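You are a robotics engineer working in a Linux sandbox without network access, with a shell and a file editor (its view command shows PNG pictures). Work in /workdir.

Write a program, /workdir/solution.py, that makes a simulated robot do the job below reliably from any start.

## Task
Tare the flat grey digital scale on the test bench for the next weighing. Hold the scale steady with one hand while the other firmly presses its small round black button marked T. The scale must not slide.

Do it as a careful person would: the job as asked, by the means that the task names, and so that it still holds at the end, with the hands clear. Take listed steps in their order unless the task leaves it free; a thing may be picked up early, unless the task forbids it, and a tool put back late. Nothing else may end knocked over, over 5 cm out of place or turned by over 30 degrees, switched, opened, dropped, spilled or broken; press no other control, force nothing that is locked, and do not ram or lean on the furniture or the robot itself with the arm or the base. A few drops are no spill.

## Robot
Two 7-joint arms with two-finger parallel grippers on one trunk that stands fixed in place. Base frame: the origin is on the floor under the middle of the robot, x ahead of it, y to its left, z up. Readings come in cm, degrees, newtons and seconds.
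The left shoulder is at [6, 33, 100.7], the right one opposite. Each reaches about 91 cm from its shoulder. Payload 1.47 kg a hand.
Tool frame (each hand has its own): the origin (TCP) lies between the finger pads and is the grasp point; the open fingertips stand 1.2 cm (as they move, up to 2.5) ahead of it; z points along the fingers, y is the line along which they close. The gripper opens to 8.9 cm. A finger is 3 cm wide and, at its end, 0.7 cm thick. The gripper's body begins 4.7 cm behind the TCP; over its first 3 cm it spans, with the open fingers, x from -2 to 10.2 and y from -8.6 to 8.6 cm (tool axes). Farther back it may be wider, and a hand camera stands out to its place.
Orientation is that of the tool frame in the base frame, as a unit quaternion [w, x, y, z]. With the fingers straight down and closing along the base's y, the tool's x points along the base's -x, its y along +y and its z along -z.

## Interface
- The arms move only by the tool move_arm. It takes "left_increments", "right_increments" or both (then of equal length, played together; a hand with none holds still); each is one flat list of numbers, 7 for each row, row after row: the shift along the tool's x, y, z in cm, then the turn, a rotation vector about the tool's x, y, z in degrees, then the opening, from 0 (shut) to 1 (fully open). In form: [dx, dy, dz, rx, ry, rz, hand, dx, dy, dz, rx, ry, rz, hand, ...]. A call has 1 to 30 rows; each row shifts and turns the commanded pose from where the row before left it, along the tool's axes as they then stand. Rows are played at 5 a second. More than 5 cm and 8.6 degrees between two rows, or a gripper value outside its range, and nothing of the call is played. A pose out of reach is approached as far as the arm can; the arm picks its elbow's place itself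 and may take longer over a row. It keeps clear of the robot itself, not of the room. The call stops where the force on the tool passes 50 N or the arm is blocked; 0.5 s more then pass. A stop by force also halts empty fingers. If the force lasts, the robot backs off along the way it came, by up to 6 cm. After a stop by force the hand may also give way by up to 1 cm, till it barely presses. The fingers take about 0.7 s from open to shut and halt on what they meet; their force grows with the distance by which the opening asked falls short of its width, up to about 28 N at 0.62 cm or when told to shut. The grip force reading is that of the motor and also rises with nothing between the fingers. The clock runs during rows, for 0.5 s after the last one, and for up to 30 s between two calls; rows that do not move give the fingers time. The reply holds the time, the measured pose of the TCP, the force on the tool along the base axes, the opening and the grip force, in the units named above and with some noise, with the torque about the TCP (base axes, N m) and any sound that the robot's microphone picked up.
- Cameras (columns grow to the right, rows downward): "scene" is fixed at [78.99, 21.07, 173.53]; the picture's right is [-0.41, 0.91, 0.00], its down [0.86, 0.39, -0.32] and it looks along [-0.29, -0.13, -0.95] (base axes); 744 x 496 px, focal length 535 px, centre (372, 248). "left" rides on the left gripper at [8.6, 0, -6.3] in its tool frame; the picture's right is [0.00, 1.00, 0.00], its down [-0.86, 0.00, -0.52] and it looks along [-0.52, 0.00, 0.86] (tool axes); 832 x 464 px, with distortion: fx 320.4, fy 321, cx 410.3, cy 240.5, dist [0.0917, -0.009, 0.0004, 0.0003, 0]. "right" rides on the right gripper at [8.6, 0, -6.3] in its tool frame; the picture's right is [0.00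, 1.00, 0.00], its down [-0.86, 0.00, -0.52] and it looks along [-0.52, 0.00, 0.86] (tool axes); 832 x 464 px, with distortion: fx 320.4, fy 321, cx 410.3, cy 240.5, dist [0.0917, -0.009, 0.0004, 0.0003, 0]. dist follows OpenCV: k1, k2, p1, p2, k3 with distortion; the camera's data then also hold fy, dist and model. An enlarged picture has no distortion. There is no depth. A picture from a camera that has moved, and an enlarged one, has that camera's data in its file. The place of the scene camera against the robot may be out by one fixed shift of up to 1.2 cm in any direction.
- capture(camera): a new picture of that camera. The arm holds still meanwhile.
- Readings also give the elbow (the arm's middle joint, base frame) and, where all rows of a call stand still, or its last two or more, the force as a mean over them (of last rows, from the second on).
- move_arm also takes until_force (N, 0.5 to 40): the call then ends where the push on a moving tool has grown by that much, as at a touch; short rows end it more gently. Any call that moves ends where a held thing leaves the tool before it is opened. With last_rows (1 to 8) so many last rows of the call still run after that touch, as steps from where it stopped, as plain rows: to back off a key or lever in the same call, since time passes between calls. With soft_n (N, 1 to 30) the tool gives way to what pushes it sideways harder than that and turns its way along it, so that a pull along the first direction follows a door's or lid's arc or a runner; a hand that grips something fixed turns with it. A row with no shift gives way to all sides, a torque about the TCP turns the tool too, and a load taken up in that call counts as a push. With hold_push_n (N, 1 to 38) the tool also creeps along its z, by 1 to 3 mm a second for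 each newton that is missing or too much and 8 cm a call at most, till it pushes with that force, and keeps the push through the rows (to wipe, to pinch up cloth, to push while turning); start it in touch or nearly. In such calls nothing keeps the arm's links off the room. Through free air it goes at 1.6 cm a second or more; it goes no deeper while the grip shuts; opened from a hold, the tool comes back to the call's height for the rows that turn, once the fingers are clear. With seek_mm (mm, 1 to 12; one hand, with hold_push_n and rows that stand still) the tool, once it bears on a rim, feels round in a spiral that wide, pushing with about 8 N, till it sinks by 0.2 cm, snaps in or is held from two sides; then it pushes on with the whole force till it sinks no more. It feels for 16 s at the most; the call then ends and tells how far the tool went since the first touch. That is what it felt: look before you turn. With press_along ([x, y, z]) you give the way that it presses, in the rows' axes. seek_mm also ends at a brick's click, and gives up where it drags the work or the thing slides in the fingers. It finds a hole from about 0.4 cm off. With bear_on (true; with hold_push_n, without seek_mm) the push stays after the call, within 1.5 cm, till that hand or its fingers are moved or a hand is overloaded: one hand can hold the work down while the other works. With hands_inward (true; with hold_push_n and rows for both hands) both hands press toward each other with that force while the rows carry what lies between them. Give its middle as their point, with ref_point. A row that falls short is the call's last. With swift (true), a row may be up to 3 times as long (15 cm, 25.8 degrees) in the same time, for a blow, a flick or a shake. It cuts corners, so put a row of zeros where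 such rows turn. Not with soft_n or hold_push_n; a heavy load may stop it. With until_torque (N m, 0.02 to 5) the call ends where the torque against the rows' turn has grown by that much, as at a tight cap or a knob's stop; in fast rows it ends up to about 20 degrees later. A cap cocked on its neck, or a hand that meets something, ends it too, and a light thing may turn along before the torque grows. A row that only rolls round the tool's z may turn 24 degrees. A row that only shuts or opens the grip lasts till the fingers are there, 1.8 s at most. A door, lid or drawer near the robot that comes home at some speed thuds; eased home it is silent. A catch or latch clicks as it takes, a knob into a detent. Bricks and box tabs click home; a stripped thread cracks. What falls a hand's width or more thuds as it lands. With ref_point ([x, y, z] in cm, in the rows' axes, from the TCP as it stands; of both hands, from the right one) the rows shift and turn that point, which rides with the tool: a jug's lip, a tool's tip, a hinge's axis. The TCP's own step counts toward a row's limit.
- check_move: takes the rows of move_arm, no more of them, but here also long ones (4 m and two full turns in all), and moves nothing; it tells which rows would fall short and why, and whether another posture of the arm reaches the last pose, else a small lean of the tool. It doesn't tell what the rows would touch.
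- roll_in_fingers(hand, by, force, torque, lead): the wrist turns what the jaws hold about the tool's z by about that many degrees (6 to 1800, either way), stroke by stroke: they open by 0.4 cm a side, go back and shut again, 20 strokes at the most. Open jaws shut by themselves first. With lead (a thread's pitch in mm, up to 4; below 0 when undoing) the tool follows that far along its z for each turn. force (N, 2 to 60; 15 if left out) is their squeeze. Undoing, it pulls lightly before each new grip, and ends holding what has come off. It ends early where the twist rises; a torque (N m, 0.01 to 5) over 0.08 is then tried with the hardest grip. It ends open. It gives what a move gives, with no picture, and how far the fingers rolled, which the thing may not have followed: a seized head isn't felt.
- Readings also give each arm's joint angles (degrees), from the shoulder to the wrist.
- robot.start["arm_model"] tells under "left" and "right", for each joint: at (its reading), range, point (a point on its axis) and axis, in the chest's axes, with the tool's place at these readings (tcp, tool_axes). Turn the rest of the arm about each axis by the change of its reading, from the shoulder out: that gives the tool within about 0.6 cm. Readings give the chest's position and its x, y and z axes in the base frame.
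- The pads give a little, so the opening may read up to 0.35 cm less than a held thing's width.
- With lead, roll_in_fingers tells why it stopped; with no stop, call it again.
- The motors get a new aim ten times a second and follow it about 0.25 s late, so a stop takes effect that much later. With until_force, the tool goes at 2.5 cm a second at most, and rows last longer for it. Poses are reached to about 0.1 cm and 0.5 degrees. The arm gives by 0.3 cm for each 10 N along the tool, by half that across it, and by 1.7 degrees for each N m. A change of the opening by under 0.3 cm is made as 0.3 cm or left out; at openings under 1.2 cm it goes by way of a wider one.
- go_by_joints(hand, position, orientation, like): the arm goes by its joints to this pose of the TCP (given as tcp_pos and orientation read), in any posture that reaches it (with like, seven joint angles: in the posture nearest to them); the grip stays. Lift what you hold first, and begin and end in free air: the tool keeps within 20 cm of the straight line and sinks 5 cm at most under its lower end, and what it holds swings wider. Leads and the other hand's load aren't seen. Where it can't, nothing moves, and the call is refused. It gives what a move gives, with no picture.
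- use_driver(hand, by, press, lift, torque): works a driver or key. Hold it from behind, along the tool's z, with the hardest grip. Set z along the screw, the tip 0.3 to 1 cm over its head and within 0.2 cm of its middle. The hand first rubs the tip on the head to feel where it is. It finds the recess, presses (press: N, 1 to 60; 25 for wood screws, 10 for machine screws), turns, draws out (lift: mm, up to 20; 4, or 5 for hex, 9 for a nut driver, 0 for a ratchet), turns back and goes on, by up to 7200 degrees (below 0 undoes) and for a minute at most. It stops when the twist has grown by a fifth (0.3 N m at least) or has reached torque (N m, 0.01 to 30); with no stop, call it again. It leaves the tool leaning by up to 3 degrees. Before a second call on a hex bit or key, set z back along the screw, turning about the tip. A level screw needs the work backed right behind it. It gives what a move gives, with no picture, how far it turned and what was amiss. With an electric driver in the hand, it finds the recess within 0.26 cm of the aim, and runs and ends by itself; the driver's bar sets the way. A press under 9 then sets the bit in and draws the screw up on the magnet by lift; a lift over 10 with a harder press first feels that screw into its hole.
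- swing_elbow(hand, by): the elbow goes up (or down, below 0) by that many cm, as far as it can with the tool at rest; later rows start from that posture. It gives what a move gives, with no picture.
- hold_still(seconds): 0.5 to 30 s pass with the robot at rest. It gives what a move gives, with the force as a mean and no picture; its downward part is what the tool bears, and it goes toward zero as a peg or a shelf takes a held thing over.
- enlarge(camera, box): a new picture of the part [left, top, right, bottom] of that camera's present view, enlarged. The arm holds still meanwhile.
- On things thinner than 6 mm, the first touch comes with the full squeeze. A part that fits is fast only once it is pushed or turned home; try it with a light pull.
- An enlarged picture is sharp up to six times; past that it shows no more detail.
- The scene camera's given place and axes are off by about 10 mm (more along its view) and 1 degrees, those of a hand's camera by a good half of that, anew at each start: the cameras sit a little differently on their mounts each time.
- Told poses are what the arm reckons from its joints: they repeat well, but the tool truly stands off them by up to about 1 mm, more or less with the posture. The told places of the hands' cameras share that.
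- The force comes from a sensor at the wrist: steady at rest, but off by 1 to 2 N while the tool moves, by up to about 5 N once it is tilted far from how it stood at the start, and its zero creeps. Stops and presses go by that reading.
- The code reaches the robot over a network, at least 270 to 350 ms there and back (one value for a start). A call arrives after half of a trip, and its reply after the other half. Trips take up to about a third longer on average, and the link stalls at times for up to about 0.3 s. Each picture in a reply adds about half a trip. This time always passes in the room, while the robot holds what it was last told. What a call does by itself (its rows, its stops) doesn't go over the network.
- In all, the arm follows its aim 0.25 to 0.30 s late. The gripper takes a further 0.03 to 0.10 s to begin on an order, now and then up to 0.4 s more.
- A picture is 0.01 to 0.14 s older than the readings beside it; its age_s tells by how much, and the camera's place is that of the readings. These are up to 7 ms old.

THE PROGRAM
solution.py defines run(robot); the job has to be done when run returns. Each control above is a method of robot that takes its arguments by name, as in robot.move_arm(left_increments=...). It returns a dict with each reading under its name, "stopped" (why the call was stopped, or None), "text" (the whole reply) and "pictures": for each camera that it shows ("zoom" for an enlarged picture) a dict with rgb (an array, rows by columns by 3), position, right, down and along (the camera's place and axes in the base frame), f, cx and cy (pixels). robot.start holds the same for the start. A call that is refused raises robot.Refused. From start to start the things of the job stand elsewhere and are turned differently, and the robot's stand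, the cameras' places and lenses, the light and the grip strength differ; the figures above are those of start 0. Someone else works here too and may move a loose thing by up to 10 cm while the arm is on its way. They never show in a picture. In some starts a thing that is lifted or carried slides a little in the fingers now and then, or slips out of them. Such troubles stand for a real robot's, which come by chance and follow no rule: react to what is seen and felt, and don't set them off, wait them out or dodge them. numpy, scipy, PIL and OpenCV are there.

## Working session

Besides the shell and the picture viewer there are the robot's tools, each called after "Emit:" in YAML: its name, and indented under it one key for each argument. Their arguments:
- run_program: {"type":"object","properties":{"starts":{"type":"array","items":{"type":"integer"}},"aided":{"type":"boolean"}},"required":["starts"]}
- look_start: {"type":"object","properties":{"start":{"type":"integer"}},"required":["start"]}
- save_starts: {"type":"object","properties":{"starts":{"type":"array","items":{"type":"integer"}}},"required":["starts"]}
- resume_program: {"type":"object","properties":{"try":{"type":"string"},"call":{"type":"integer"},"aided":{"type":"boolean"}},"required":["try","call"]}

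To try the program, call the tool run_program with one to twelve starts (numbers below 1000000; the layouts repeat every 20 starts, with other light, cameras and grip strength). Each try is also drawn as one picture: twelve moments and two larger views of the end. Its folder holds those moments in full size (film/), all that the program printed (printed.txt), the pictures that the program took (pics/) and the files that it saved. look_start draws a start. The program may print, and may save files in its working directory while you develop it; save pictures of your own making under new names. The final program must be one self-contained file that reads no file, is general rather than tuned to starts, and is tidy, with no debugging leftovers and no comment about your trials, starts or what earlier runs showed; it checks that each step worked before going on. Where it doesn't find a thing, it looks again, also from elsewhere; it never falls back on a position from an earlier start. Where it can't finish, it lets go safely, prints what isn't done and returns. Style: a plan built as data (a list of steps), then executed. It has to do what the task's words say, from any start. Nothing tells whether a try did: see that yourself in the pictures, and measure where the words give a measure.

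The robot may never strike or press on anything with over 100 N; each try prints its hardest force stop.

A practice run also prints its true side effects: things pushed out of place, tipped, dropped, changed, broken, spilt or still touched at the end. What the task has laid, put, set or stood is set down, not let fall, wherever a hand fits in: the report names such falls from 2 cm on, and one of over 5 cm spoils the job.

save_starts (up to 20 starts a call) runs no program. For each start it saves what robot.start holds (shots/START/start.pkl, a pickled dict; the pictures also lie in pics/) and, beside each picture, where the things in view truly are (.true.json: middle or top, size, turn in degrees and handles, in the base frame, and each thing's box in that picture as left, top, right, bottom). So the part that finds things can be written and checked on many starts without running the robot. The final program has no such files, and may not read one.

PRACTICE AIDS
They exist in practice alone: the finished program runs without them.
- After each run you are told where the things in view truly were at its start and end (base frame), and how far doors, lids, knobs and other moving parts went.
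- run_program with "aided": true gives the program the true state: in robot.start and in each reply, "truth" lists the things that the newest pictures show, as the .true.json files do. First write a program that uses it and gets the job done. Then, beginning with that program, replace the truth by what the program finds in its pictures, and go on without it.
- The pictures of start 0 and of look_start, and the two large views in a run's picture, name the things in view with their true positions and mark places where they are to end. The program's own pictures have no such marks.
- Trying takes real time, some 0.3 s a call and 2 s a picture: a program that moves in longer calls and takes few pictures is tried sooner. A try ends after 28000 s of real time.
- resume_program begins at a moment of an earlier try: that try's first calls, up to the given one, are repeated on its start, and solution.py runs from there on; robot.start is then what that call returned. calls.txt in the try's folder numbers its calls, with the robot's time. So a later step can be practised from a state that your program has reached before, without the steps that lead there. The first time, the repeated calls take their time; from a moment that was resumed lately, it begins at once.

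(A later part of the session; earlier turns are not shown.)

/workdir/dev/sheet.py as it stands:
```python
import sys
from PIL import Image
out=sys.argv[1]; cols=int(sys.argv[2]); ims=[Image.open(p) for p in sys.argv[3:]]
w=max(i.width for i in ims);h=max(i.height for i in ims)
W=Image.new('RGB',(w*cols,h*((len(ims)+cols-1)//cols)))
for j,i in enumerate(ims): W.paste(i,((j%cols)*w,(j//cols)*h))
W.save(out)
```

```bash
cd /workdir && cat solution.py
```

```text
"""Tare the flat digital scale: one hand holds it down, the other presses T.

Only the strip that carries the display and the button does not weigh. The
holding hand bears on that strip, so its push is not stored as the new zero.
Lengths are in cm, forces in N.
"""

from dataclasses import dataclass

import cv2
import numpy as np
from scipy import ndimage
from scipy.spatial.transform import Rotation

UP = np.array([0.0, 0.0, 1.0])
HANDS = ("left", "right")

# The scale's top face: origin under the button, x toward the platform, y toward the display.
FACE_MIDDLE, FACE_HALF, FACE_ROUNDING = (8.6, 5.5), (11.0, 8.5), 2.2
DISPLAY_MIDDLE, DISPLAY_HALF = (0.0, 5.5), (1.22, 3.06)
BUTTON_RADIUS, BUTTON_HEIGHT = 0.9, 0.3
HOLD_SPOT, HOLD_TOLERANCE = np.array([0.0, 11.3, 0.0]), 1.4

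# Where a scale is searched for, and how well it must match from afar and from close by.
SEARCH_X, SEARCH_Y, SEARCH_Z = (25.0, 110.0), (-65.0, 65.0), (70.0, 102.0)
GRID = 0.15
FAR_MATCH, CLOSE_MATCH = {"scene": 0.52, "left": 0.64, "right": 0.64}, 0.45
# Places for the left fingertip from which to look round; the right one mirrors them.
LOOKOUTS = [(48.0, 14.0, 112.0), (52.0, 30.0, 112.0), (62.0, 14.0, 112.0)]

# The shut fingers in the tool frame: a corner of their end, and the edge that the camera sees.
TIP_CORNER = np.array([1.3, 0.6, 2.5])
TIP_EDGE, TIP_HALF_WIDTH = np.array([1.4, 0.0, 2.5]), 0.68

LOOK_HEIGHT, NEAR_HEIGHT, AIM_HEIGHT = 11.0, 3.2, 2.3
TOUCH_FORCE, HOLD_FORCE, PRESS_FORCE = 3.0, 10.0, 15.0
# A leaning hand pushes partly along its fingers; this slope against the lean makes the push upright.
PUSH_BACK = 0.18
MAX_SLIDE = 0.5
TRIES = 4


class Setback(Exception):
    """A step did not work; the hands let go and the plan begins again."""


class Spoiled(Exception):
    """Something went wrong that another attempt would not put right."""


# ---------------------------------------------------------------- seeing


@dataclass
class Scale:
    """The place of the scale's top face in the base frame."""

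    origin: np.ndarray
    yaw: float
    match: float = 0.0

    @property
    def axes(self):
        return Rotation.from_euler("z", self.yaw).as_matrix()

    def to_base(self, points):
        return self.origin + np.asarray(points) @ self.axes.T

    def shift_from(self, other):
        """The largest level shift of the button or the hold spot."""
        spots = [np.zeros(3), HOLD_SPOT]
        return np.linalg.norm((self.to_base(spots) - other.to_base(spots))[:, :2], axis=1).max()


class View:
    """A picture, as log brightness, with its camera."""

    def __init__(self, picture):
        self.position = np.array(picture["position"], float)
        self.axes = np.array([picture["right"], picture["down"], picture["along"]], float)
        self.focal = np.array([picture["f"], picture.get("fy", picture["f"])], float)
        self.centre = np.array([picture["cx"], picture["cy"]], float) - 0.5
        self.dist = picture.get("dist", np.zeros(5))
        grey = np.asarray(picture["rgb"], np.float32).mean(axis=2)
        self.shade = np.log(cv2.GaussianBlur(grey, (0, 0), 0.7) + 20.0)

    def pixels(self, points):
        """Column and row of each point; far outside the picture for those behind the camera."""
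        local = (points - self.position) @ self.axes.T
        ahead = local[..., 2] > 1.0
        x, y = (np.where(ahead, local[..., i], 9.0) / np.where(ahead, local[..., 2], 1.0) for i in (0, 1))
        x, y = np.clip(x, -2, 2), np.clip(y, -2, 2)
        k1, k2, p1, p2, k3 = self.dist
        r2 = x * x + y * y
        gain = 1 + r2 * (k1 + r2 * (k2 + r2 * k3))
        bent = (x * gain + 2 * p1 * x * y + p2 * (r2 + 2 * x * x),
                y * gain + 2 * p2 * x * y + p1 * (r2 + 2 * y * y))
        return np.stack(bent, axis=-1) * self.focal + self.centre

    def sample(self, points):
        """The shade at a two-dimensional array of points; NaN outside the picture."""
        return cv2.remap(self.shade, self.pixels(points).astype(np.float32), None,
                         cv2.INTER_LINEAR, borderValue=np.nan)

    def align_to_fingertip(self, tcp, tool):
        """Take out the camera's mounting error, so that the shut fingertip shows where it is."""
        edge = tcp + tool @ TIP_EDGE
        depth = (edge - self.position) @ self.axes[2]
        expected = self.pixels(edge)
        half = int(round(TIP_HALF_WIDTH * self.focal[0] / depth))
        margin, reach = 12, 70
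        shape = np.ones((margin + 28, 2 * (half + margin)), np.float32)
        shape[margin:, margin:-margin] = 0
        anchor = np.array([half + margin, margin]) - 0.5
        left, top = np.round(expected - anchor).astype(int) - reach
        window = self.shade[top:top + shape.shape[0] + 2 * reach, left:left + shape.shape[1] + 2 * reach]
        _, likeness, _, found = cv2.minMaxLoc(cv2.matchTemplate(window, shape, cv2.TM_CCOEFF_NORMED))
        if likeness < 0.8:
            return False
        seen = np.array([left, top]) + found + anchor
        self.position -= (seen - expected) / self.focal * depth @ self.axes[:2]
        return True


def straight_edges(middle, half, rounding, count):
    """Points and outward normals along the straight parts of a rectangle on the face."""
    points, normals = [], []
    for across, along in ((0, 1), (1, 0)):
        for side in (-1, 1):
            for t in np.linspace(-1, 1, count):
                point, normal = np.array([*middle, 0.0]), np.zeros(3)
                point[across] += side * half[across]
                point[along] += t * (half[along] - rounding)
                normal[across] = side
                points.append(point)
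                normals.append(normal)
    return np.array(points), np.array(normals)


def face_edges():
    """Points, normals and part numbers of the outline (0), the display (1) and the button (2)."""
    turn = np.linspace(0, 2 * np.pi, 32, endpoint=False)
    ring = np.stack([np.cos(turn), np.sin(turn), 0 * turn], axis=1)
    parts = [straight_edges(FACE_MIDDLE, FACE_HALF, FACE_ROUNDING, 14),
             straight_edges(DISPLAY_MIDDLE, DISPLAY_HALF, 0.25, 9),
             (ring * BUTTON_RADIUS + UP * BUTTON_HEIGHT / 2, ring)]
    points, normals = (np.concatenate(column) for column in zip(*parts))
    return points, normals, np.repeat(np.arange(3), [len(part[0]) for part in parts])


EDGE_POINTS, EDGE_NORMALS, EDGE_PARTS = face_edges()


def dark_discs(plan, count=5):
    """Cells of a plan view that are darker than a ring all round them, the best first."""
    known = np.isfinite(plan)
    plan = np.where(known, plan, 0).astype(np.float32)
    unmarked = cv2.morphologyEx(plan, cv2.MORPH_OPEN, np.ones((5, 5), np.uint8))
    core = cv2.GaussianBlur(unmarked, (0, 0), 0.35 / GRID)
    turn = np.linspace(0, 2 * np.pi, 12, endpoint=False)
    offsets = np.round(np.stack([np.cos(turn), np.sin(turn)], axis=1) * 1.6 * BUTTON_RADIUS / GRID)
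    ring = np.min([np.roll(plan, offset, axis=(0, 1)) for offset in offsets.astype(int)], axis=0)
    contrast = cv2.GaussianBlur(np.where(known, np.maximum(ring - core, 0), 0), (0, 0), 0.25 / GRID)
    peaks = np.argwhere((contrast > 0.08) & (contrast == cv2.dilate(contrast, np.ones((11, 11)))))
    return peaks[np.argsort(-contrast[tuple(peaks.T)])[:count]]


def rough_poses(view, height):
    """For each dark disc, the pose of a scale with its button there that suits the edges best."""
    x, y = np.meshgrid(np.arange(*SEARCH_X, GRID), np.arange(*SEARCH_Y, GRID), indexing="ij")
    ground = np.stack([x, y, np.full_like(x, height)], axis=-1)
    plan = view.sample(ground)
    slope_x, slope_y = np.gradient(cv2.GaussianBlur(plan, (0, 0), 0.25 / GRID), GRID)
    slope = np.nan_to_num(slope_x + 1j * slope_y)
    # Squaring doubles the angle, so an edge counts the same whichever side is the darker.
    edge = slope ** 2 / (np.abs(slope) ** 2 + 0.08 ** 2)
    sides = EDGE_PARTS < 2
    points, normals = (v[sides, 0] + 1j * v[sides, 1] for v in (EDGE_POINTS, EDGE_NORMALS))
    yaws, sizes = np.radians(np.arange(-180, 180, 2.0)), np.exp(np.arange(-0.2, 0.21, 0.025))
    turns = np.exp(1j * yaws)[:, None, None]
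    spread = turns * sizes[:, None] * points / GRID
    steps = np.round([spread.real, spread.imag]).astype(int)
    for cell in dark_discs(plan):
        rows, columns = (np.clip(cell[i] + steps[i], 0, edge.shape[i] - 1) for i in (0, 1))
        score = (edge[rows, columns] * np.conj(turns * normals) ** 2).real.mean(axis=2)
        best_yaw, best_size = np.unravel_index(score.argmax(), score.shape)
        if score.max() > 0.25:
            origin = view.position + (ground[tuple(cell)] - view.position) / sizes[best_size]
            yield Scale(origin, yaws[best_yaw])


def fit_edges(view, scale):
    """Settle a rough pose on the picture's edges, by ever finer searches over place, size and yaw."""
    across, pitch = np.linspace(-1.5, 1.5, 101, retstep=True)
    trials = np.stack(np.meshgrid(*[np.linspace(-1, 1, 7)] * 4), axis=-1).reshape(-1, 4)
    for span in (1.0, 0.7, 0.4, 0.2, 0.1):
        points, normals = scale.to_base(EDGE_POINTS), EDGE_NORMALS @ scale.axes.T
        profile = view.sample(points[:, None] + across[:, None] * normals[:, None])
        blur = max(0.18 * span, 0.08) / pitch
        slope = np.nan_to_num(ndimage.gaussian_filter1d(profile, blur, order=1)) / pitch
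        slope = np.where(EDGE_PARTS[:, None] == 2, np.maximum(slope, 0), np.abs(slope))
        # Faint and strong edges count nearly alike, so the print cannot pull the fit away.
        evidence = slope / (slope + 0.3)
        lever = points - scale.origin
        effect = np.column_stack([normals[:, :2], (normals * lever).sum(axis=1), np.cross(lever, normals)[:, 2]])
        steps = trials * span * [0.45, 0.45, 0.05, 0.05]
        cells = np.clip(np.rint((steps @ effect.T - across[0]) / pitch).astype(int), 0, len(across) - 1)
        x, y, growth, turn = steps[evidence[np.arange(len(points)), cells].sum(axis=1).argmax()]
        sight = scale.origin + [x, y, 0.0] - view.position
        scale = Scale(view.position + sight / (1 + growth), scale.yaw + turn)
    return Scale(scale.origin, scale.yaw, rate(view, scale))


def rate(view, scale):
    """From 0 to 1: how far the outline, the display, the button and a plain platform all show."""
    points, normals = scale.to_base(EDGE_POINTS), EDGE_NORMALS @ scale.axes.T
    steps = np.array([-0.22, 0.22])[:, None, None]
    across, along = (np.diff(view.sample(points + steps * way), axis=0)[0]
                     for way in (normals, np.cross(UP, normals)))
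    across = np.where(EDGE_PARTS == 2, across - 0.1, np.abs(across))
    shown = across > 2 * np.abs(along) + 0.025
    x, y = np.meshgrid(np.arange(2.0, 16.0, 0.5), np.arange(-2.0, 13.0, 0.5))
    platform = view.sample(scale.to_base(np.stack([x, y, 0 * x], axis=-1)))
    plain = np.abs(platform - cv2.blur(np.nan_to_num(platform), (5, 5))) < 0.05
    shares = [shown[EDGE_PARTS == part].mean() for part in range(3)] + [plain.mean()]
    return float(np.prod(shares) ** (1 / 3))


def find_scale(view, low, high, least_match):
    """The scale with its top between two heights, or None. Its apparent size gives the height."""
    farthest, nearest = np.maximum(view.position[2] - np.array([low, high]), 3.0)
    depths = np.geomspace(nearest, farthest, 2 + int(np.log(farthest / nearest) / 0.2))
    fits = [fit_edges(view, rough) for depth in depths
            for rough in rough_poses(view, view.position[2] - depth)]
    return best_of(fit for fit in fits if fit.match >= least_match and low < fit.origin[2] < high)


def best_of(fits):
    return max((fit for fit in fits if fit), key=lambda fit: fit.match, default=None)


def reads_zero(view, scale):
    """Whether the display holds just a nought, one tall ring, and the unit."""
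    depth, width = (half - 0.15 for half in DISPLAY_HALF)
    x, y = np.meshgrid(np.arange(depth, -depth, -0.03), np.arange(width, -width, -0.03), indexing="ij")
    shade = view.sample(scale.to_base(np.stack([x, y, 0 * x], axis=-1) + [*DISPLAY_MIDDLE, 0]))
    if not np.isfinite(shade).all():
        return False
    darkness = ndimage.black_tophat(ndimage.gaussian_filter(shade, 1.0), size=45)
    ink = darkness > np.maximum(0.55 * ndimage.maximum_filter(darkness, 11), 0.25 * darkness.max())
    runs = ndimage.find_objects(ndimage.label(ink.sum(axis=0) > 2)[0])
    glyphs = [ink[:, run] for run, in runs if ink[:, run].sum() > 40]
    if len(glyphs) != 2:
        return False
    digit = glyphs[0]
    holes = ndimage.binary_fill_holes(digit) & ~digit
    height = digit.any(axis=1).sum()
    return ndimage.label(holes)[1] == 1 and holes.any(axis=1).sum() > 0.5 * height and digit.shape[1] < height


# ---------------------------------------------------------------- moving


def lowest_corner(tool):
    """From the TCP to the corner of the shut fingers that a leaning hand touches with."""
    return tool @ (TIP_CORNER * [-np.sign(tool[2, 0]), -np.sign(tool[2, 1]), 1])


def rows_between(start, goal, count):
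    """Rows that take the shut hand straight from one pose to another."""
    tool, rows = start[1], []
    shift = (goal[0] - start[0]) / count
    turn = Rotation.from_matrix(tool.T @ goal[1]).as_rotvec() / count
    for _ in range(count):
        rows.append([*(tool.T @ shift), *np.degrees(turn), 0.0])
        tool = tool @ Rotation.from_rotvec(turn).as_matrix()
    return np.array(rows)


def gap(start, goal):
    """The distance and the angle in degrees between two poses."""
    return np.linalg.norm(goal[0] - start[0]), np.degrees(Rotation.from_matrix(start[1].T @ goal[1]).magnitude())


class Arms:
    """Both arms, with their newest readings."""

    def __init__(self, robot):
        self.robot = robot
        self.readings = robot.start
        self.home = {hand: self.pose(hand) for hand in HANDS}
        self.shoulders = {hand: np.add(robot.start["chest position"], robot.start["arm_model"][hand]["point"][0])
                          for hand in HANDS}

    def pose(self, hand):
        w, x, y, z = self.readings[f"{hand}_orientation"]
        return np.array(self.readings[f"{hand}_tcp_pos"], float), Rotation.from_quat([x, y, z, w]).as_matrix()

    def fingertip(self, hand):
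        tcp, tool = self.pose(hand)
        return tcp + lowest_corner(tool)

    def push(self, hand):
        return self.readings[f"{hand}_force"][2]

    def pose_at(self, hand, point):
        """A pose with the fingertip at a point: leaning clear of the other hand, and more when far out."""
        side = 1 if hand == "left" else -1
        x, y, _ = point - self.shoulders[hand]
        bearing = np.degrees(np.arctan2(y, x))
        heading = np.radians(-side * max(-side * bearing, 35.0))
        tilt = np.radians(np.interp(np.hypot(x, y), [72.0, 84.0], [20.0, 42.0]))
        lean = Rotation.from_rotvec(tilt * np.array([np.sin(heading), -np.cos(heading), 0.0]))
        # This turn about the fingers keeps the last wrist joint away from its stop.
        swivel = Rotation.from_euler("z", side * max(side * bearing + 46.0, -10.0), degrees=True)
        tool = (lean * swivel).as_matrix() @ np.diag([-1.0, 1.0, -1.0])
        return point - lowest_corner(tool), tool

    def travel(self, goals, step, **options):
        """Play straight paths to the poses; tell why they were cut short, if they were."""
        gaps = [gap(self.pose(hand), goal) for hand, goal in goals.items()]
        count = 1 + int(max(max(distance / step, angle / 6.0) for distance, angle in gaps))
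        rows = {hand: rows_between(self.pose(hand), goal, count) for hand, goal in goals.items()}
        for first in range(0, count, 30):
            part = {f"{hand}_increments": rows[hand][first:first + 30].ravel().tolist() for hand in rows}
            self.readings = self.robot.move_arm(**part, **options)
            if self.readings["stopped"]:
                break
        return self.readings["stopped"]

    def reach(self, points, step=2.5):
        """Bring fingertips to points through free air."""
        goals = {hand: self.pose_at(hand, point) for hand, point in points.items()}
        for _ in range(3):
            stopped = self.travel(goals, step)
            if stopped:
                raise Setback(stopped)
            if all(np.linalg.norm(self.fingertip(hand) - point) < 0.3 for hand, point in points.items()):
                return
        raise Setback("a hand did not reach its place")

    def shift(self, hand, by, step, **options):
        tcp, tool = self.pose(hand)
        return self.travel({hand: (tcp + by, tool)}, step, **options)

    def push_way(self, hand):
        """The way that a hand goes, for each cm down, when it bears on something."""
        fingers = self.pose(hand)[1][:, 2]
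        lean = fingers - fingers[2] * UP
        return -UP - PUSH_BACK * lean / np.linalg.norm(lean)

    def bear_down(self, hand, force, rows, **options):
        """Push down with a steady force."""
        tool, way = self.pose(hand)[1], self.push_way(hand)
        self.readings = self.robot.move_arm(**{f"{hand}_increments": [0.0] * (7 * rows)}, hold_push_n=force,
                                            press_along=(tool.T @ way / np.linalg.norm(way)).tolist(), **options)
        if self.readings["stopped"]:
            raise Setback(self.readings["stopped"])

    def view(self, camera):
        return View(self.robot.capture(camera=camera)["pictures"][camera])


# ---------------------------------------------------------------- the job


class Job:
    """The steps of the plan. Each checks its own result and raises if that is wrong."""

    def __init__(self, robot):
        self.arms = Arms(robot)
        self.holder, self.presser = HANDS
        self.scale = None
        self.felt_heights = {}
        self.resting = None

    def over_spots(self, height):
        return {self.holder: self.scale.to_base(HOLD_SPOT) + height * UP,
                self.presser: self.scale.origin + height * UP}

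    def to_hold_spot(self):
        return self.scale.to_base(HOLD_SPOT) - self.arms.fingertip(self.holder)

    def note_height(self, hand):
        """Keep the height of the face as this hand, which rests on it, reckons it."""
        self.felt_heights[hand] = self.arms.fingertip(hand)[2]

    def sightings(self, doubt):
        """The scale as each hand's camera sees it from close by, with that view."""
        height = self.scale.origin[2]
        for hand in (self.presser, self.holder):
            view, (tcp, tool) = self.arms.view(hand), self.arms.pose(hand)
            if not view.align_to_fingertip(tcp, tool):
                continue
            scale = find_scale(view, height - doubt, height + doubt, CLOSE_MATCH)
            if scale is None:
                continue
            felt = self.felt_heights.get(hand, self.felt_heights.get(self.holder))
            if felt is not None:
                # The fingertip cannot show an error along the line of sight to it; a touch does.
                sight = tcp + tool @ TIP_EDGE - view.position
                error = sight * (felt - scale.origin[2]) / sight[2]
                scale.origin, view.position = scale.origin + error, view.position + error
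            yield scale, view

    def look_closely(self, doubt=2.5):
        """Update the scale's place and tell by how much it changed."""
        for scale, _ in self.sightings(doubt):
            before, self.scale = self.scale, scale
            return scale.shift_from(before)
        raise Setback("the hand cameras do not show the scale")

    def find(self):
        self.felt_heights.pop(self.holder, None)
        for lookout in [None] + LOOKOUTS:
            if lookout:
                self.arms.reach({"left": np.array(lookout), "right": np.array(lookout) * [1, -1, 1]})
            found = best_of(find_scale(self.arms.view(camera), *SEARCH_Z, least_match)
                            for camera, least_match in FAR_MATCH.items())
            if found:
                self.scale = found
                return
        raise Setback("no camera shows the scale")

    def approach(self):
        """Come down in two stages, and go back up if the scale is not where it was."""
        for _ in range(TRIES):
            spot_is_left = self.scale.axes[1, 1] > 0
            self.holder, self.presser = HANDS if spot_is_left else HANDS[::-1]
            self.arms.reach(self.over_spots(LOOK_HEIGHT))
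            if self.look_closely(doubt=7.0) > 4.0:
                continue
            self.arms.reach(self.over_spots(NEAR_HEIGHT), step=1.5)
            if self.look_closely() < 1.0:
                return
            self.let_go()
        raise Setback("the scale does not stay in one place")

    def touch(self):
        """Feel for the face, and set the finger down anew if it came to rest off its spot."""
        for _ in range(TRIES):
            self.arms.shift(self.holder, self.to_hold_spot() + 2.0 * UP, step=1.0)
            if not self.arms.shift(self.holder, -4.0 * UP, step=0.2, until_force=TOUCH_FORCE):
                raise Setback("the holding hand met nothing")
            self.note_height(self.holder)
            if self.look_closely() > 3.0:
                raise Setback("the scale is no longer where it was seen")
            if np.linalg.norm(self.to_hold_spot()) < HOLD_TOLERANCE:
                self.resting = self.scale, self.arms.fingertip(self.presser)
                return
            self.arms.shift(self.holder, 2.5 * UP, step=0.6)
        raise Setback("the holding hand is not on the strip beside the display")

    def hold(self):
        self.arms.bear_down(self.holder, HOLD_FORCE, rows=8, bear_on=True)
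        self.check_hold()
        if abs(self.arms.fingertip(self.holder)[2] - self.felt_heights[self.holder]) > 0.4:
            raise Setback("the holding hand sank after its first touch")

    def check_hold(self):
        if self.arms.push(self.holder) < 0.6 * HOLD_FORCE:
            raise Setback("the scale is not held down")

    def aim(self):
        for _ in range(TRIES):
            self.arms.reach({self.presser: self.scale.origin + AIM_HEIGHT * UP}, step=1.0)
            change = self.look_closely()
            if self.scale.shift_from(self.resting[0]) > HOLD_TOLERANCE:
                raise Setback("the scale is no longer where it was taken hold of")
            if change < 0.35:
                return
        raise Setback("the sightings of the button do not agree")

    def press(self):
        poised = self.scale.origin - (BUTTON_HEIGHT + 0.5) * self.arms.push_way(self.presser)
        self.arms.shift(self.presser, poised - self.arms.fingertip(self.presser), step=0.3, until_force=TOUCH_FORCE)
        self.check_hold()
        self.arms.bear_down(self.presser, PRESS_FORCE, rows=12)
        self.check_hold()
        if "click" not in str(self.arms.readings.get("heard")):
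            self.note_height(self.presser)
            raise Setback("the button did not click")
        if self.arms.push(self.presser) < 0.7 * PRESS_FORCE:
            raise Setback("the press was not firm")

    def let_go(self):
        """Lift the fingers straight up, the holding hand last."""
        for hand in (self.presser, self.holder):
            height = self.arms.fingertip(hand)[2] - self.scale.origin[2] if self.scale else np.inf
            if height < NEAR_HEIGHT - 0.5:
                self.arms.shift(hand, (NEAR_HEIGHT + 0.8 - height) * UP, step=0.6)

    def verify(self):
        before, viewpoint = self.resting
        if max(self.arms.push(hand) for hand in HANDS) > TOUCH_FORCE:
            raise Setback("a hand still bears on something")
        self.arms.reach({self.presser: viewpoint})
        sightings = list(self.sightings(doubt=2.5))
        if not any(reads_zero(view, scale) for scale, view in sightings):
            raise Setback("the display is not seen to show zero")
        slide = min(scale.shift_from(before) for scale, _ in sightings)
        if slide > MAX_SLIDE:
            raise Spoiled(f"it is tared, but lies {slide:.1f} cm from where it was")

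    def withdraw(self):
        raised = {hand: (self.arms.pose(hand)[0] + 6.0 * UP, self.arms.pose(hand)[1]) for hand in HANDS}
        for goals in (raised, self.arms.home):
            stopped = self.arms.travel(goals, step=2.5)
            if stopped:
                raise Setback(stopped)


LET_GO = ("let go", Job.let_go)
PLAN = [
    ("find the scale", Job.find),
    ("bring both hands over it", Job.approach),
    ("rest one hand beside the display", Job.touch),
    ("hold the scale down", Job.hold),
    ("aim the other hand at the T button", Job.aim),
    ("press the button firmly", Job.press),
    LET_GO,
    ("check the display and the scale's place", Job.verify),
]
LEAVE = [LET_GO, ("take the hands away", Job.withdraw)]


def carry_out(job, steps, refused):
    """Run steps in order; return the names of those left undone, and whether to try again."""
    for number, (name, step) in enumerate(steps):
        try:
            step(job)
        except (Setback, Spoiled, refused) as trouble:
            print(f"Could not {name}: {trouble}")
            return [name for name, _ in steps[number:]], not isinstance(trouble, Spoiled)
    return [], False


def run(robot):
    job = Job(robot)
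    for _ in range(TRIES):
        undone, again = carry_out(job, PLAN, robot.Refused)
        if not again:
            break
        carry_out(job, [LET_GO], robot.Refused)
    undone += carry_out(job, LEAVE, robot.Refused)[0]
    print("Not done: " + "; ".join(undone) if undone else "The scale is tared and shows 0 g.")
```

```bash
cd /workdir && ls runs/018_start1808 runs/018_start1808/pics runs/018_start1808/film && cat runs/018_start1808/calls.txt | cut -c1-220 && cat runs/018_start1808/printed.txt; echo ----; cat runs/018_start1000/calls.txt | cut -c1-160
```

```text
runs/018_start1808:
calls.txt
film
film.png
pics
printed.txt
solution.py

runs/018_start1808/film:
00_0s.png
01_0s.png
02_7s.png
03_7s.png
04_13s.png
05_19s.png
06_25s.png
07_33s.png
08_39s.png
09_39s.png
10_47s.png
11_47s.png

runs/018_start1808/pics:
000_left.json
000_left.png
000_right.json
000_right.png
000_scene.json
000_scene.png
001_scene.json
001_scene.png
002_left.json
002_left.png
003_right.json
003_right.png
006_right.json
006_right.png
008_right.json
008_right.png
012_right.json
012_right.png
017_right.json
017_right.png
021_right.json
021_right.png
029_right.json
029_right.png
030_left.json
030_left.png
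1 0.2 s capture
2 1.1 s capture
3 2.3 s capture
4 6.6 s move_arm
5 7.0 s capture
6 10.4 s move_arm
7 10.7 s capture
8 12.6 s move_arm
9 14.6 s move_arm
10 14.9 s capture
11 17.4 s move_arm
12 18.7 s move_arm
13 22.0 s move_arm
14 22.4 s capture
15 25.5 s move_arm
16 26.8 s move_arm
17 27.2 s capture
18 29.8 s move_arm
19 33.0 s move_arm
20 35.3 s move_arm
21 37.6 s move_arm
22 38.9 s move_arm
23 39.2 s capture
24 40.1 s capture
25 42.3 s move_arm
26 43.7 s move_arm
27 47.3 s move_arm
The scale is tared and shows 0 g.
----
1 0.2 s capture
2 1.1 s capture
3 2.4 s capture
4 7.2 s move_arm
5 7.5 s capture
6 10.4 s move_arm
7 10.7 s capture
8 12.7 s move_arm
9 16.0 s move_arm
10 16.4 s capture
11 19.5 s move_arm
12 20.6 s move_arm
13 20.9 s capture
14 23.7 s move_arm
15 27.1 s move_arm
16 29.3 s move_arm
17 31.6 s move_arm
18 32.6 s move_arm
19 32.9 s capture
20 33.9 s capture
21 36.2 s move_arm
22 39.8 s move_arm
```

```bash
cd /workdir && cat > dev/final_sheet.py <<'EOF'
import glob, os
from PIL import Image, ImageDraw
runs = sorted(glob.glob('runs/018_*')) + sorted(glob.glob('runs/019_*'))
for part in (0,1):
    rr = runs[part*12:part*12+12]
    W = Image.new('RGB',(3*624,4*348))
    for j,r in enumerate(rr):
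        p = sorted(glob.glob(r+'/pics/*_right.png'))
        im = Image.open(p[-1]).convert('RGB').resize((624,348), Image.LANCZOS)
        ImageDraw.Draw(im).text((5,5), os.path.basename(r)+' '+os.path.basename(p[-1]), fill=(255,0,0))
        W.paste(im,((j%3)*624,(j//3)*348))
    W.save(f'pics/final_right_{part}.png')
EOF
python3 dev/final_sheet.py; for r in runs/018_* runs/019_*; do echo -n "$r: "; cat $r/printed.txt | tr '\n' '|'; echo; done
```

```text
runs/018_start1000: The scale is tared and shows 0 g.|
runs/018_start1101: The scale is tared and shows 0 g.|
runs/018_start1202: The scale is tared and shows 0 g.|
runs/018_start1303: The scale is tared and shows 0 g.|
runs/018_start1404: The scale is tared and shows 0 g.|
runs/018_start1505: The scale is tared and shows 0 g.|
runs/018_start1606: The scale is tared and shows 0 g.|
runs/018_start1707: The scale is tared and shows 0 g.|
runs/018_start1808: The scale is tared and shows 0 g.|
runs/018_start1909: The scale is tared and shows 0 g.|
runs/018_start2010: The scale is tared and shows 0 g.|
runs/018_start2111: The scale is tared and shows 0 g.|
runs/019_start2212: The scale is tared and shows 0 g.|
runs/019_start2313: The scale is tared and shows 0 g.|
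runs/019_start2414: The scale is tared and shows 0 g.|
runs/019_start2515: The scale is tared and shows 0 g.|
runs/019_start2616: The scale is tared and shows 0 g.|
runs/019_start2717: The scale is tared and shows 0 g.|
runs/019_start2818: The scale is tared and shows 0 g.|
runs/019_start2919: The scale is tared and shows 0 g.|
runs/019_start31337: The scale is tared and shows 0 g.|
runs/019_start450021: The scale is tared and shows 0 g.|
runs/019_start777738: The scale is tared and shows 0 g.|
runs/019_start999990: The scale is tared and shows 0 g.|
```

View /workdir/pics/final_right_0.png

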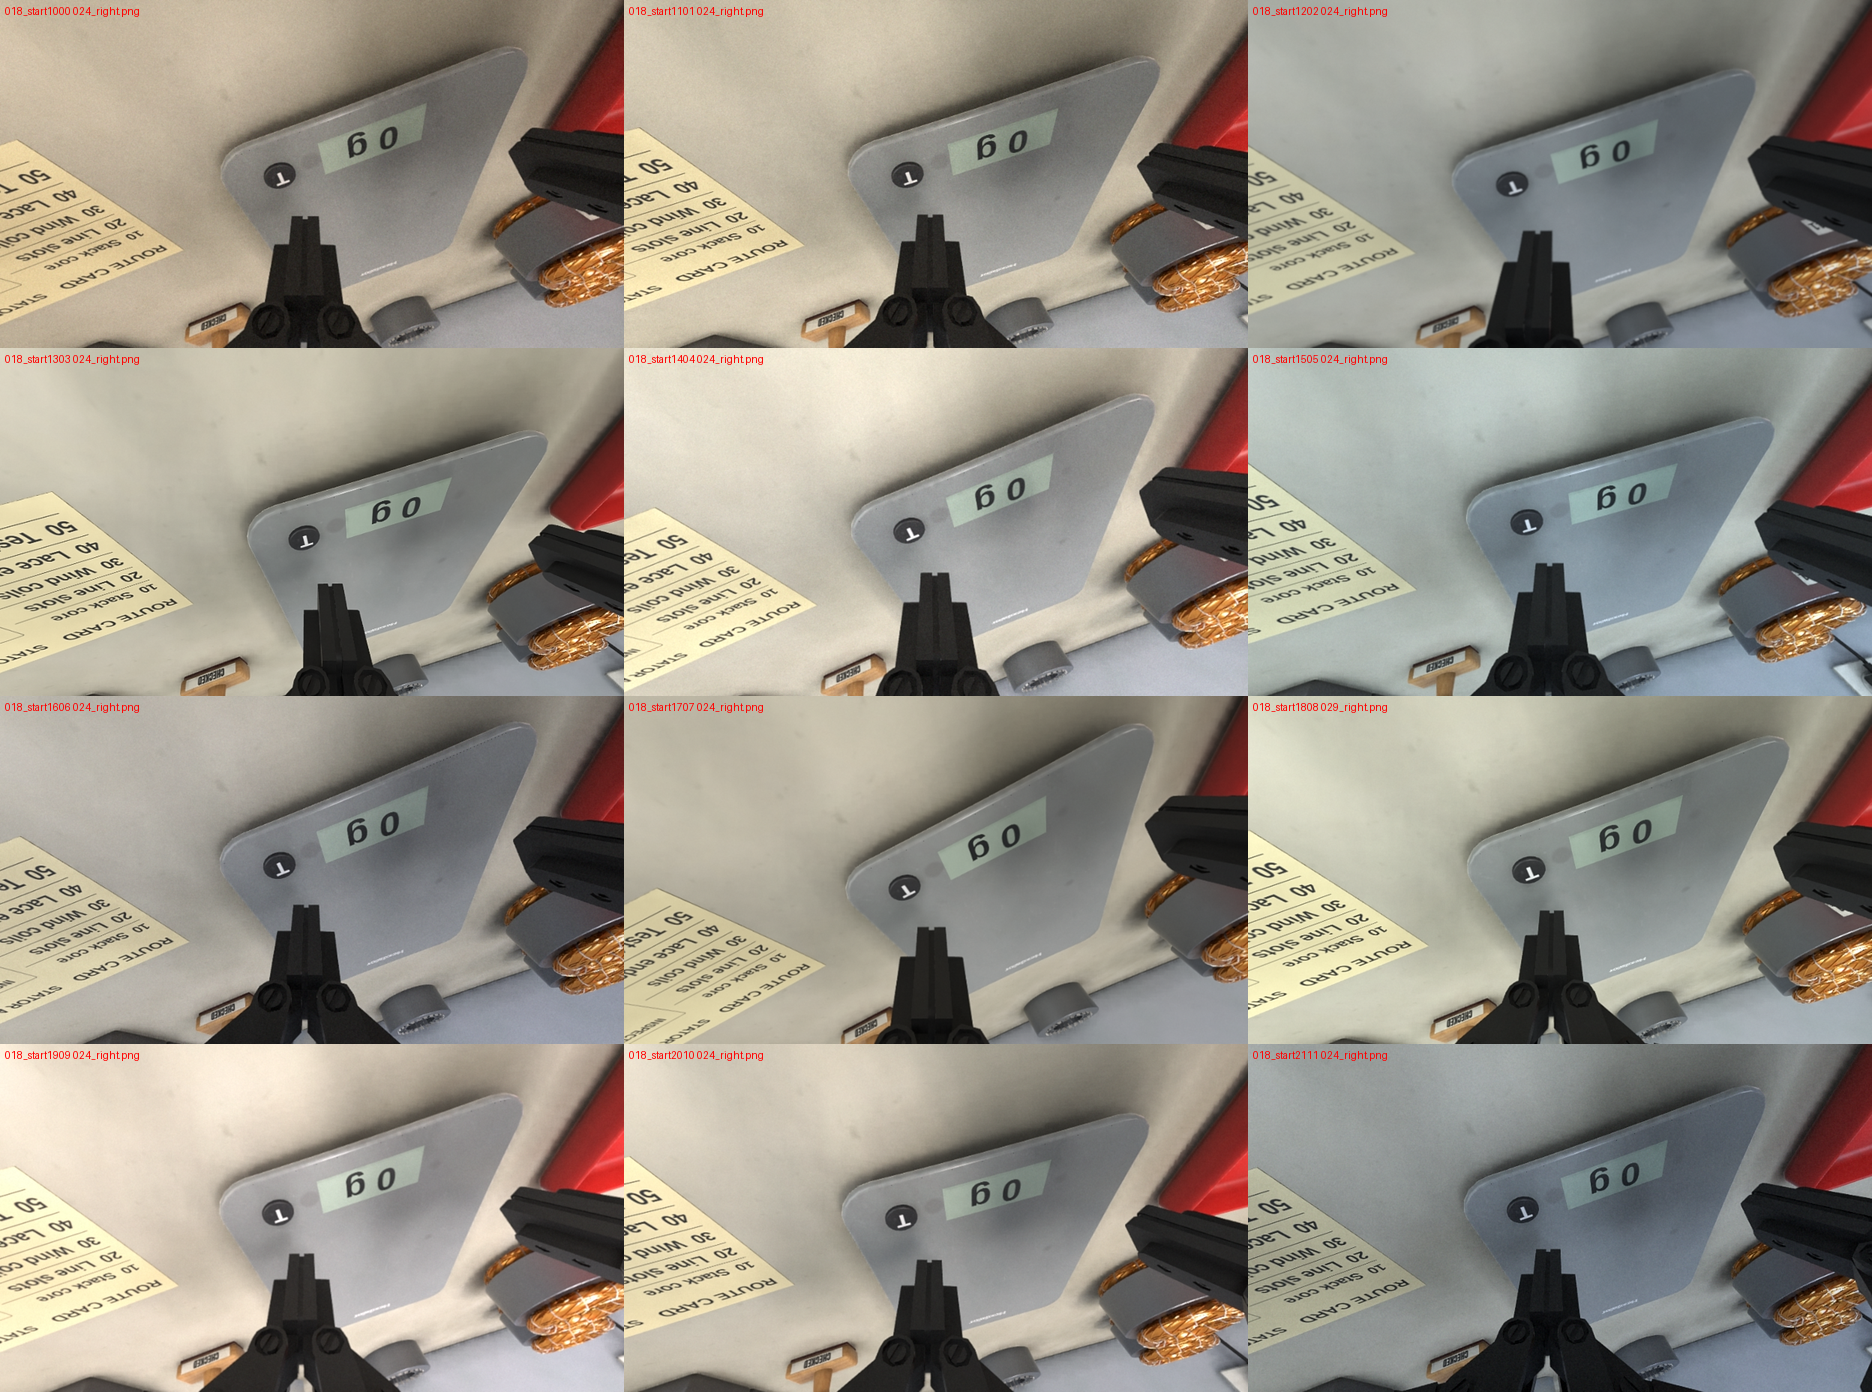

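View /workdir/pics/final_right_1.png

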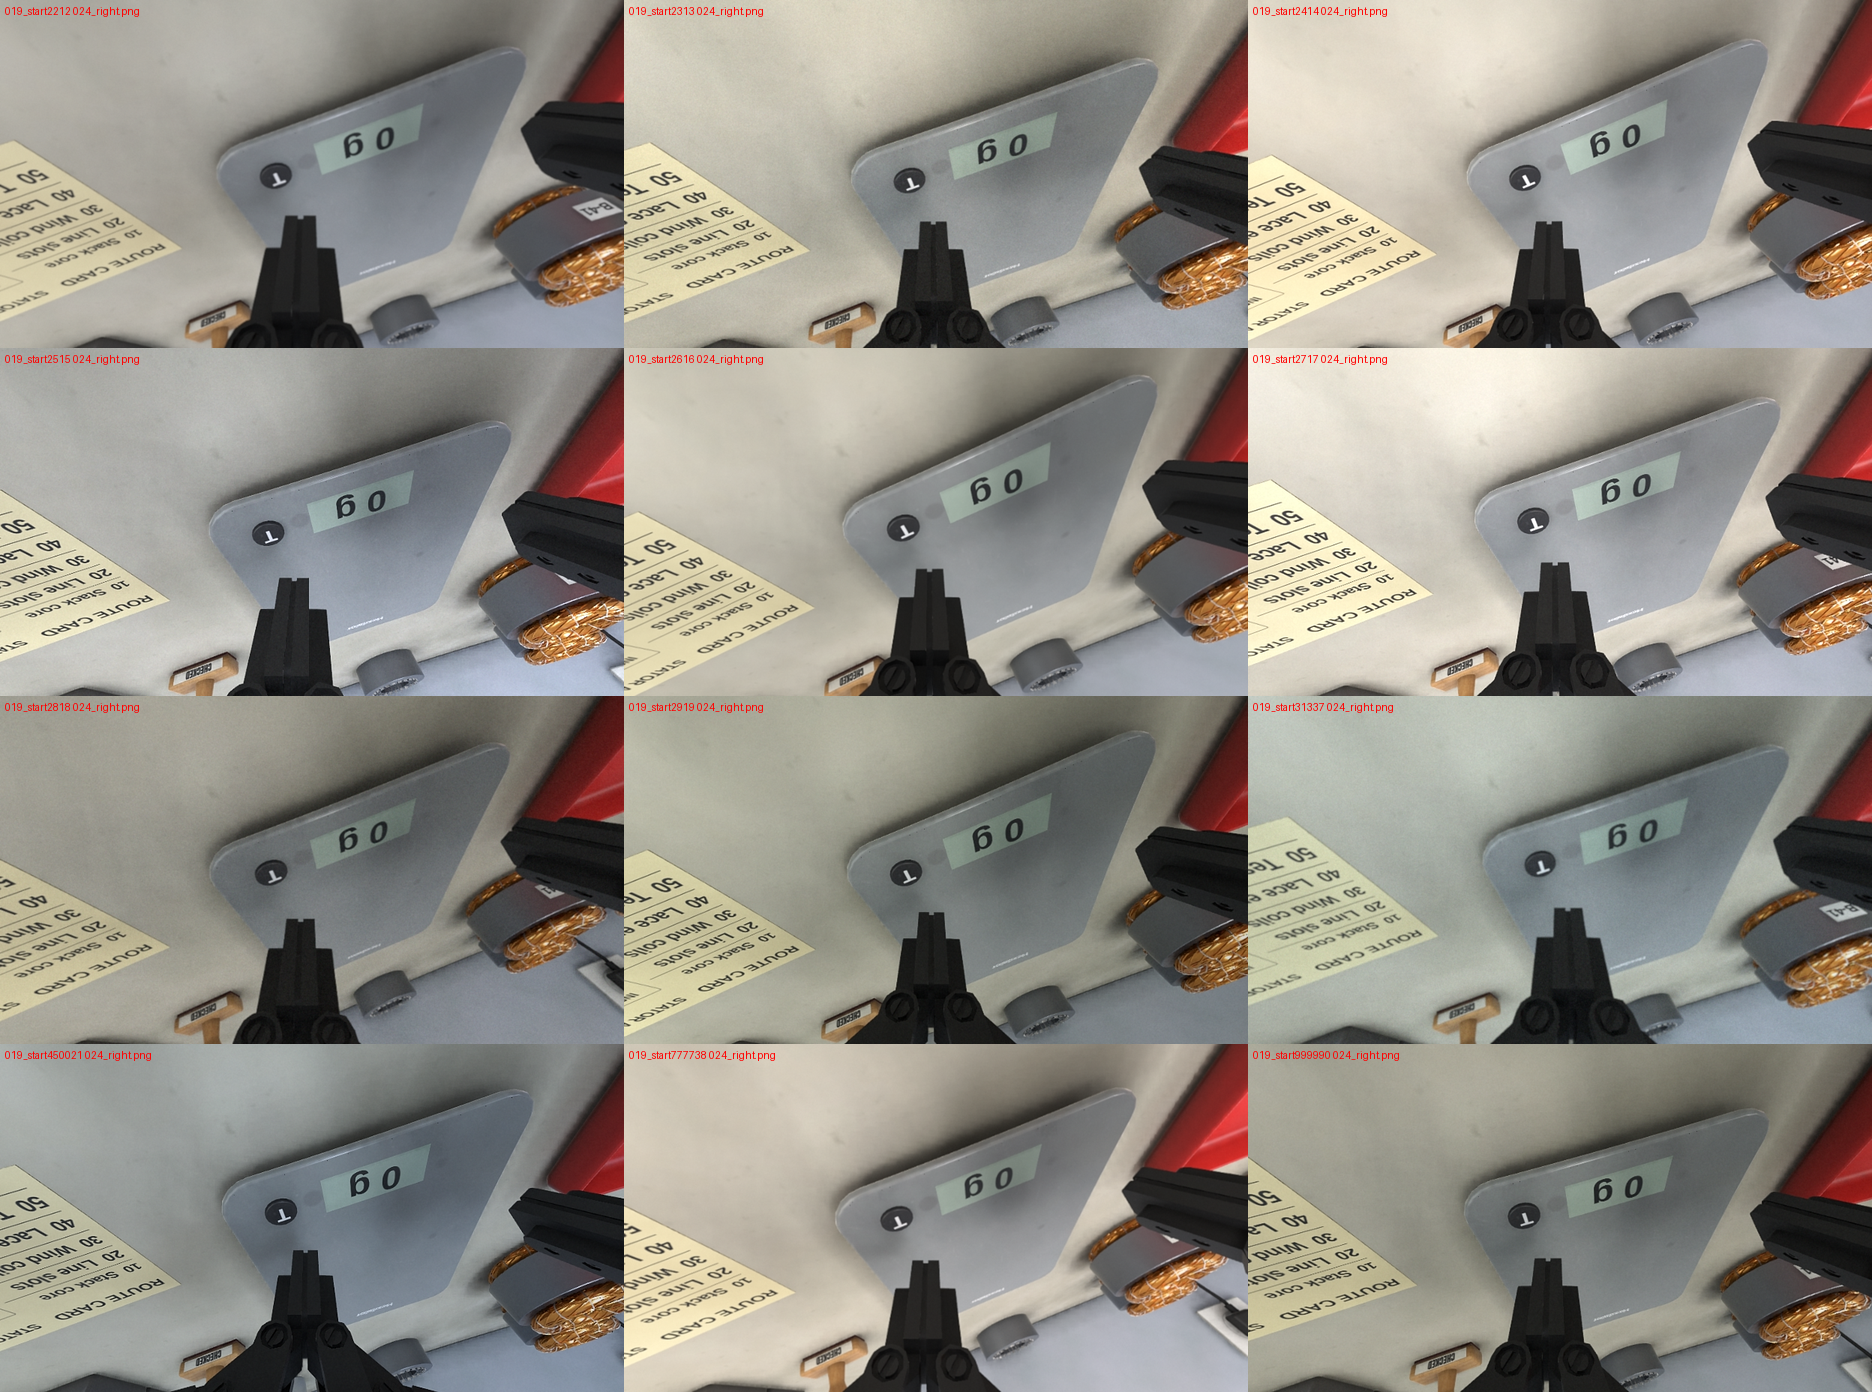

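View /workdir/runs/018_start1808/film.png

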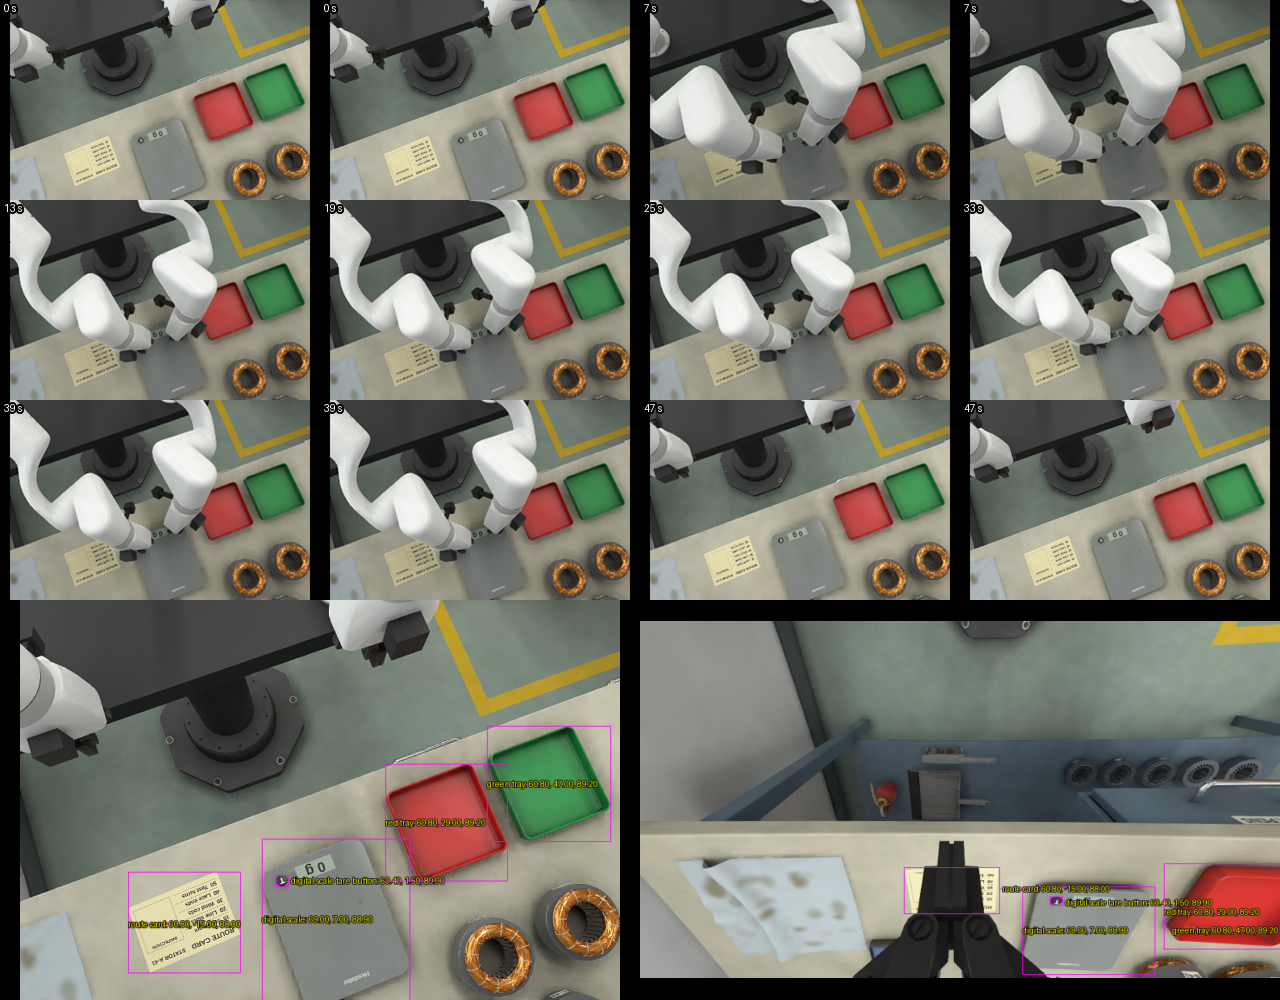

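```bash
cd /workdir && python3 dev/sheet.py pics/t1808.png 2 runs/018_start1808/pics/008_right.png runs/018_start1808/pics/012_right.png runs/018_start1808/pics/017_right.png runs/018_start1808/pics/021_right.png; for r in runs/018_* runs/019_*; do echo -n "$r $(wc -l < $r/calls.txt) calls; touch call: "; awk 'NR==8{a=$2} NR==9{print $2-a}' $r/calls.txt; cmp -s $r/solution.py solution.py || echo DIFFERENT; done
```

```text
runs/018_start1000 22 calls; touch call: 3.3
runs/018_start1101 22 calls; touch call: 3
runs/018_start1202 22 calls; touch call: 4.2
runs/018_start1303 22 calls; touch call: 2.9
runs/018_start1404 22 calls; touch call: 3.6
runs/018_start1505 22 calls; touch call: 3.6
runs/018_start1606 22 calls; touch call: 2.9
runs/018_start1707 22 calls; touch call: 3.7
runs/018_start1808 27 calls; touch call: 2
runs/018_start1909 22 calls; touch call: 3
runs/018_start2010 23 calls; touch call: 2.7
runs/018_start2111 23 calls; touch call: 2.7
runs/019_start2212 22 calls; touch call: 4.3
runs/019_start2313 22 calls; touch call: 3
runs/019_start2414 22 calls; touch call: 3.6
runs/019_start2515 22 calls; touch call: 4.2
runs/019_start2616 22 calls; touch call: 3.3
runs/019_start2717 22 calls; touch call: 3.8
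runs/019_start2818 22 calls; touch call: 3.7
runs/019_start2919 23 calls; touch call: 2.8
runs/019_start31337 22 calls; touch call: 4
runs/019_start450021 23 calls; touch call: 2.9
runs/019_start777738 22 calls; touch call: 3.6
runs/019_start999990 22 calls; touch call: 3.7
```

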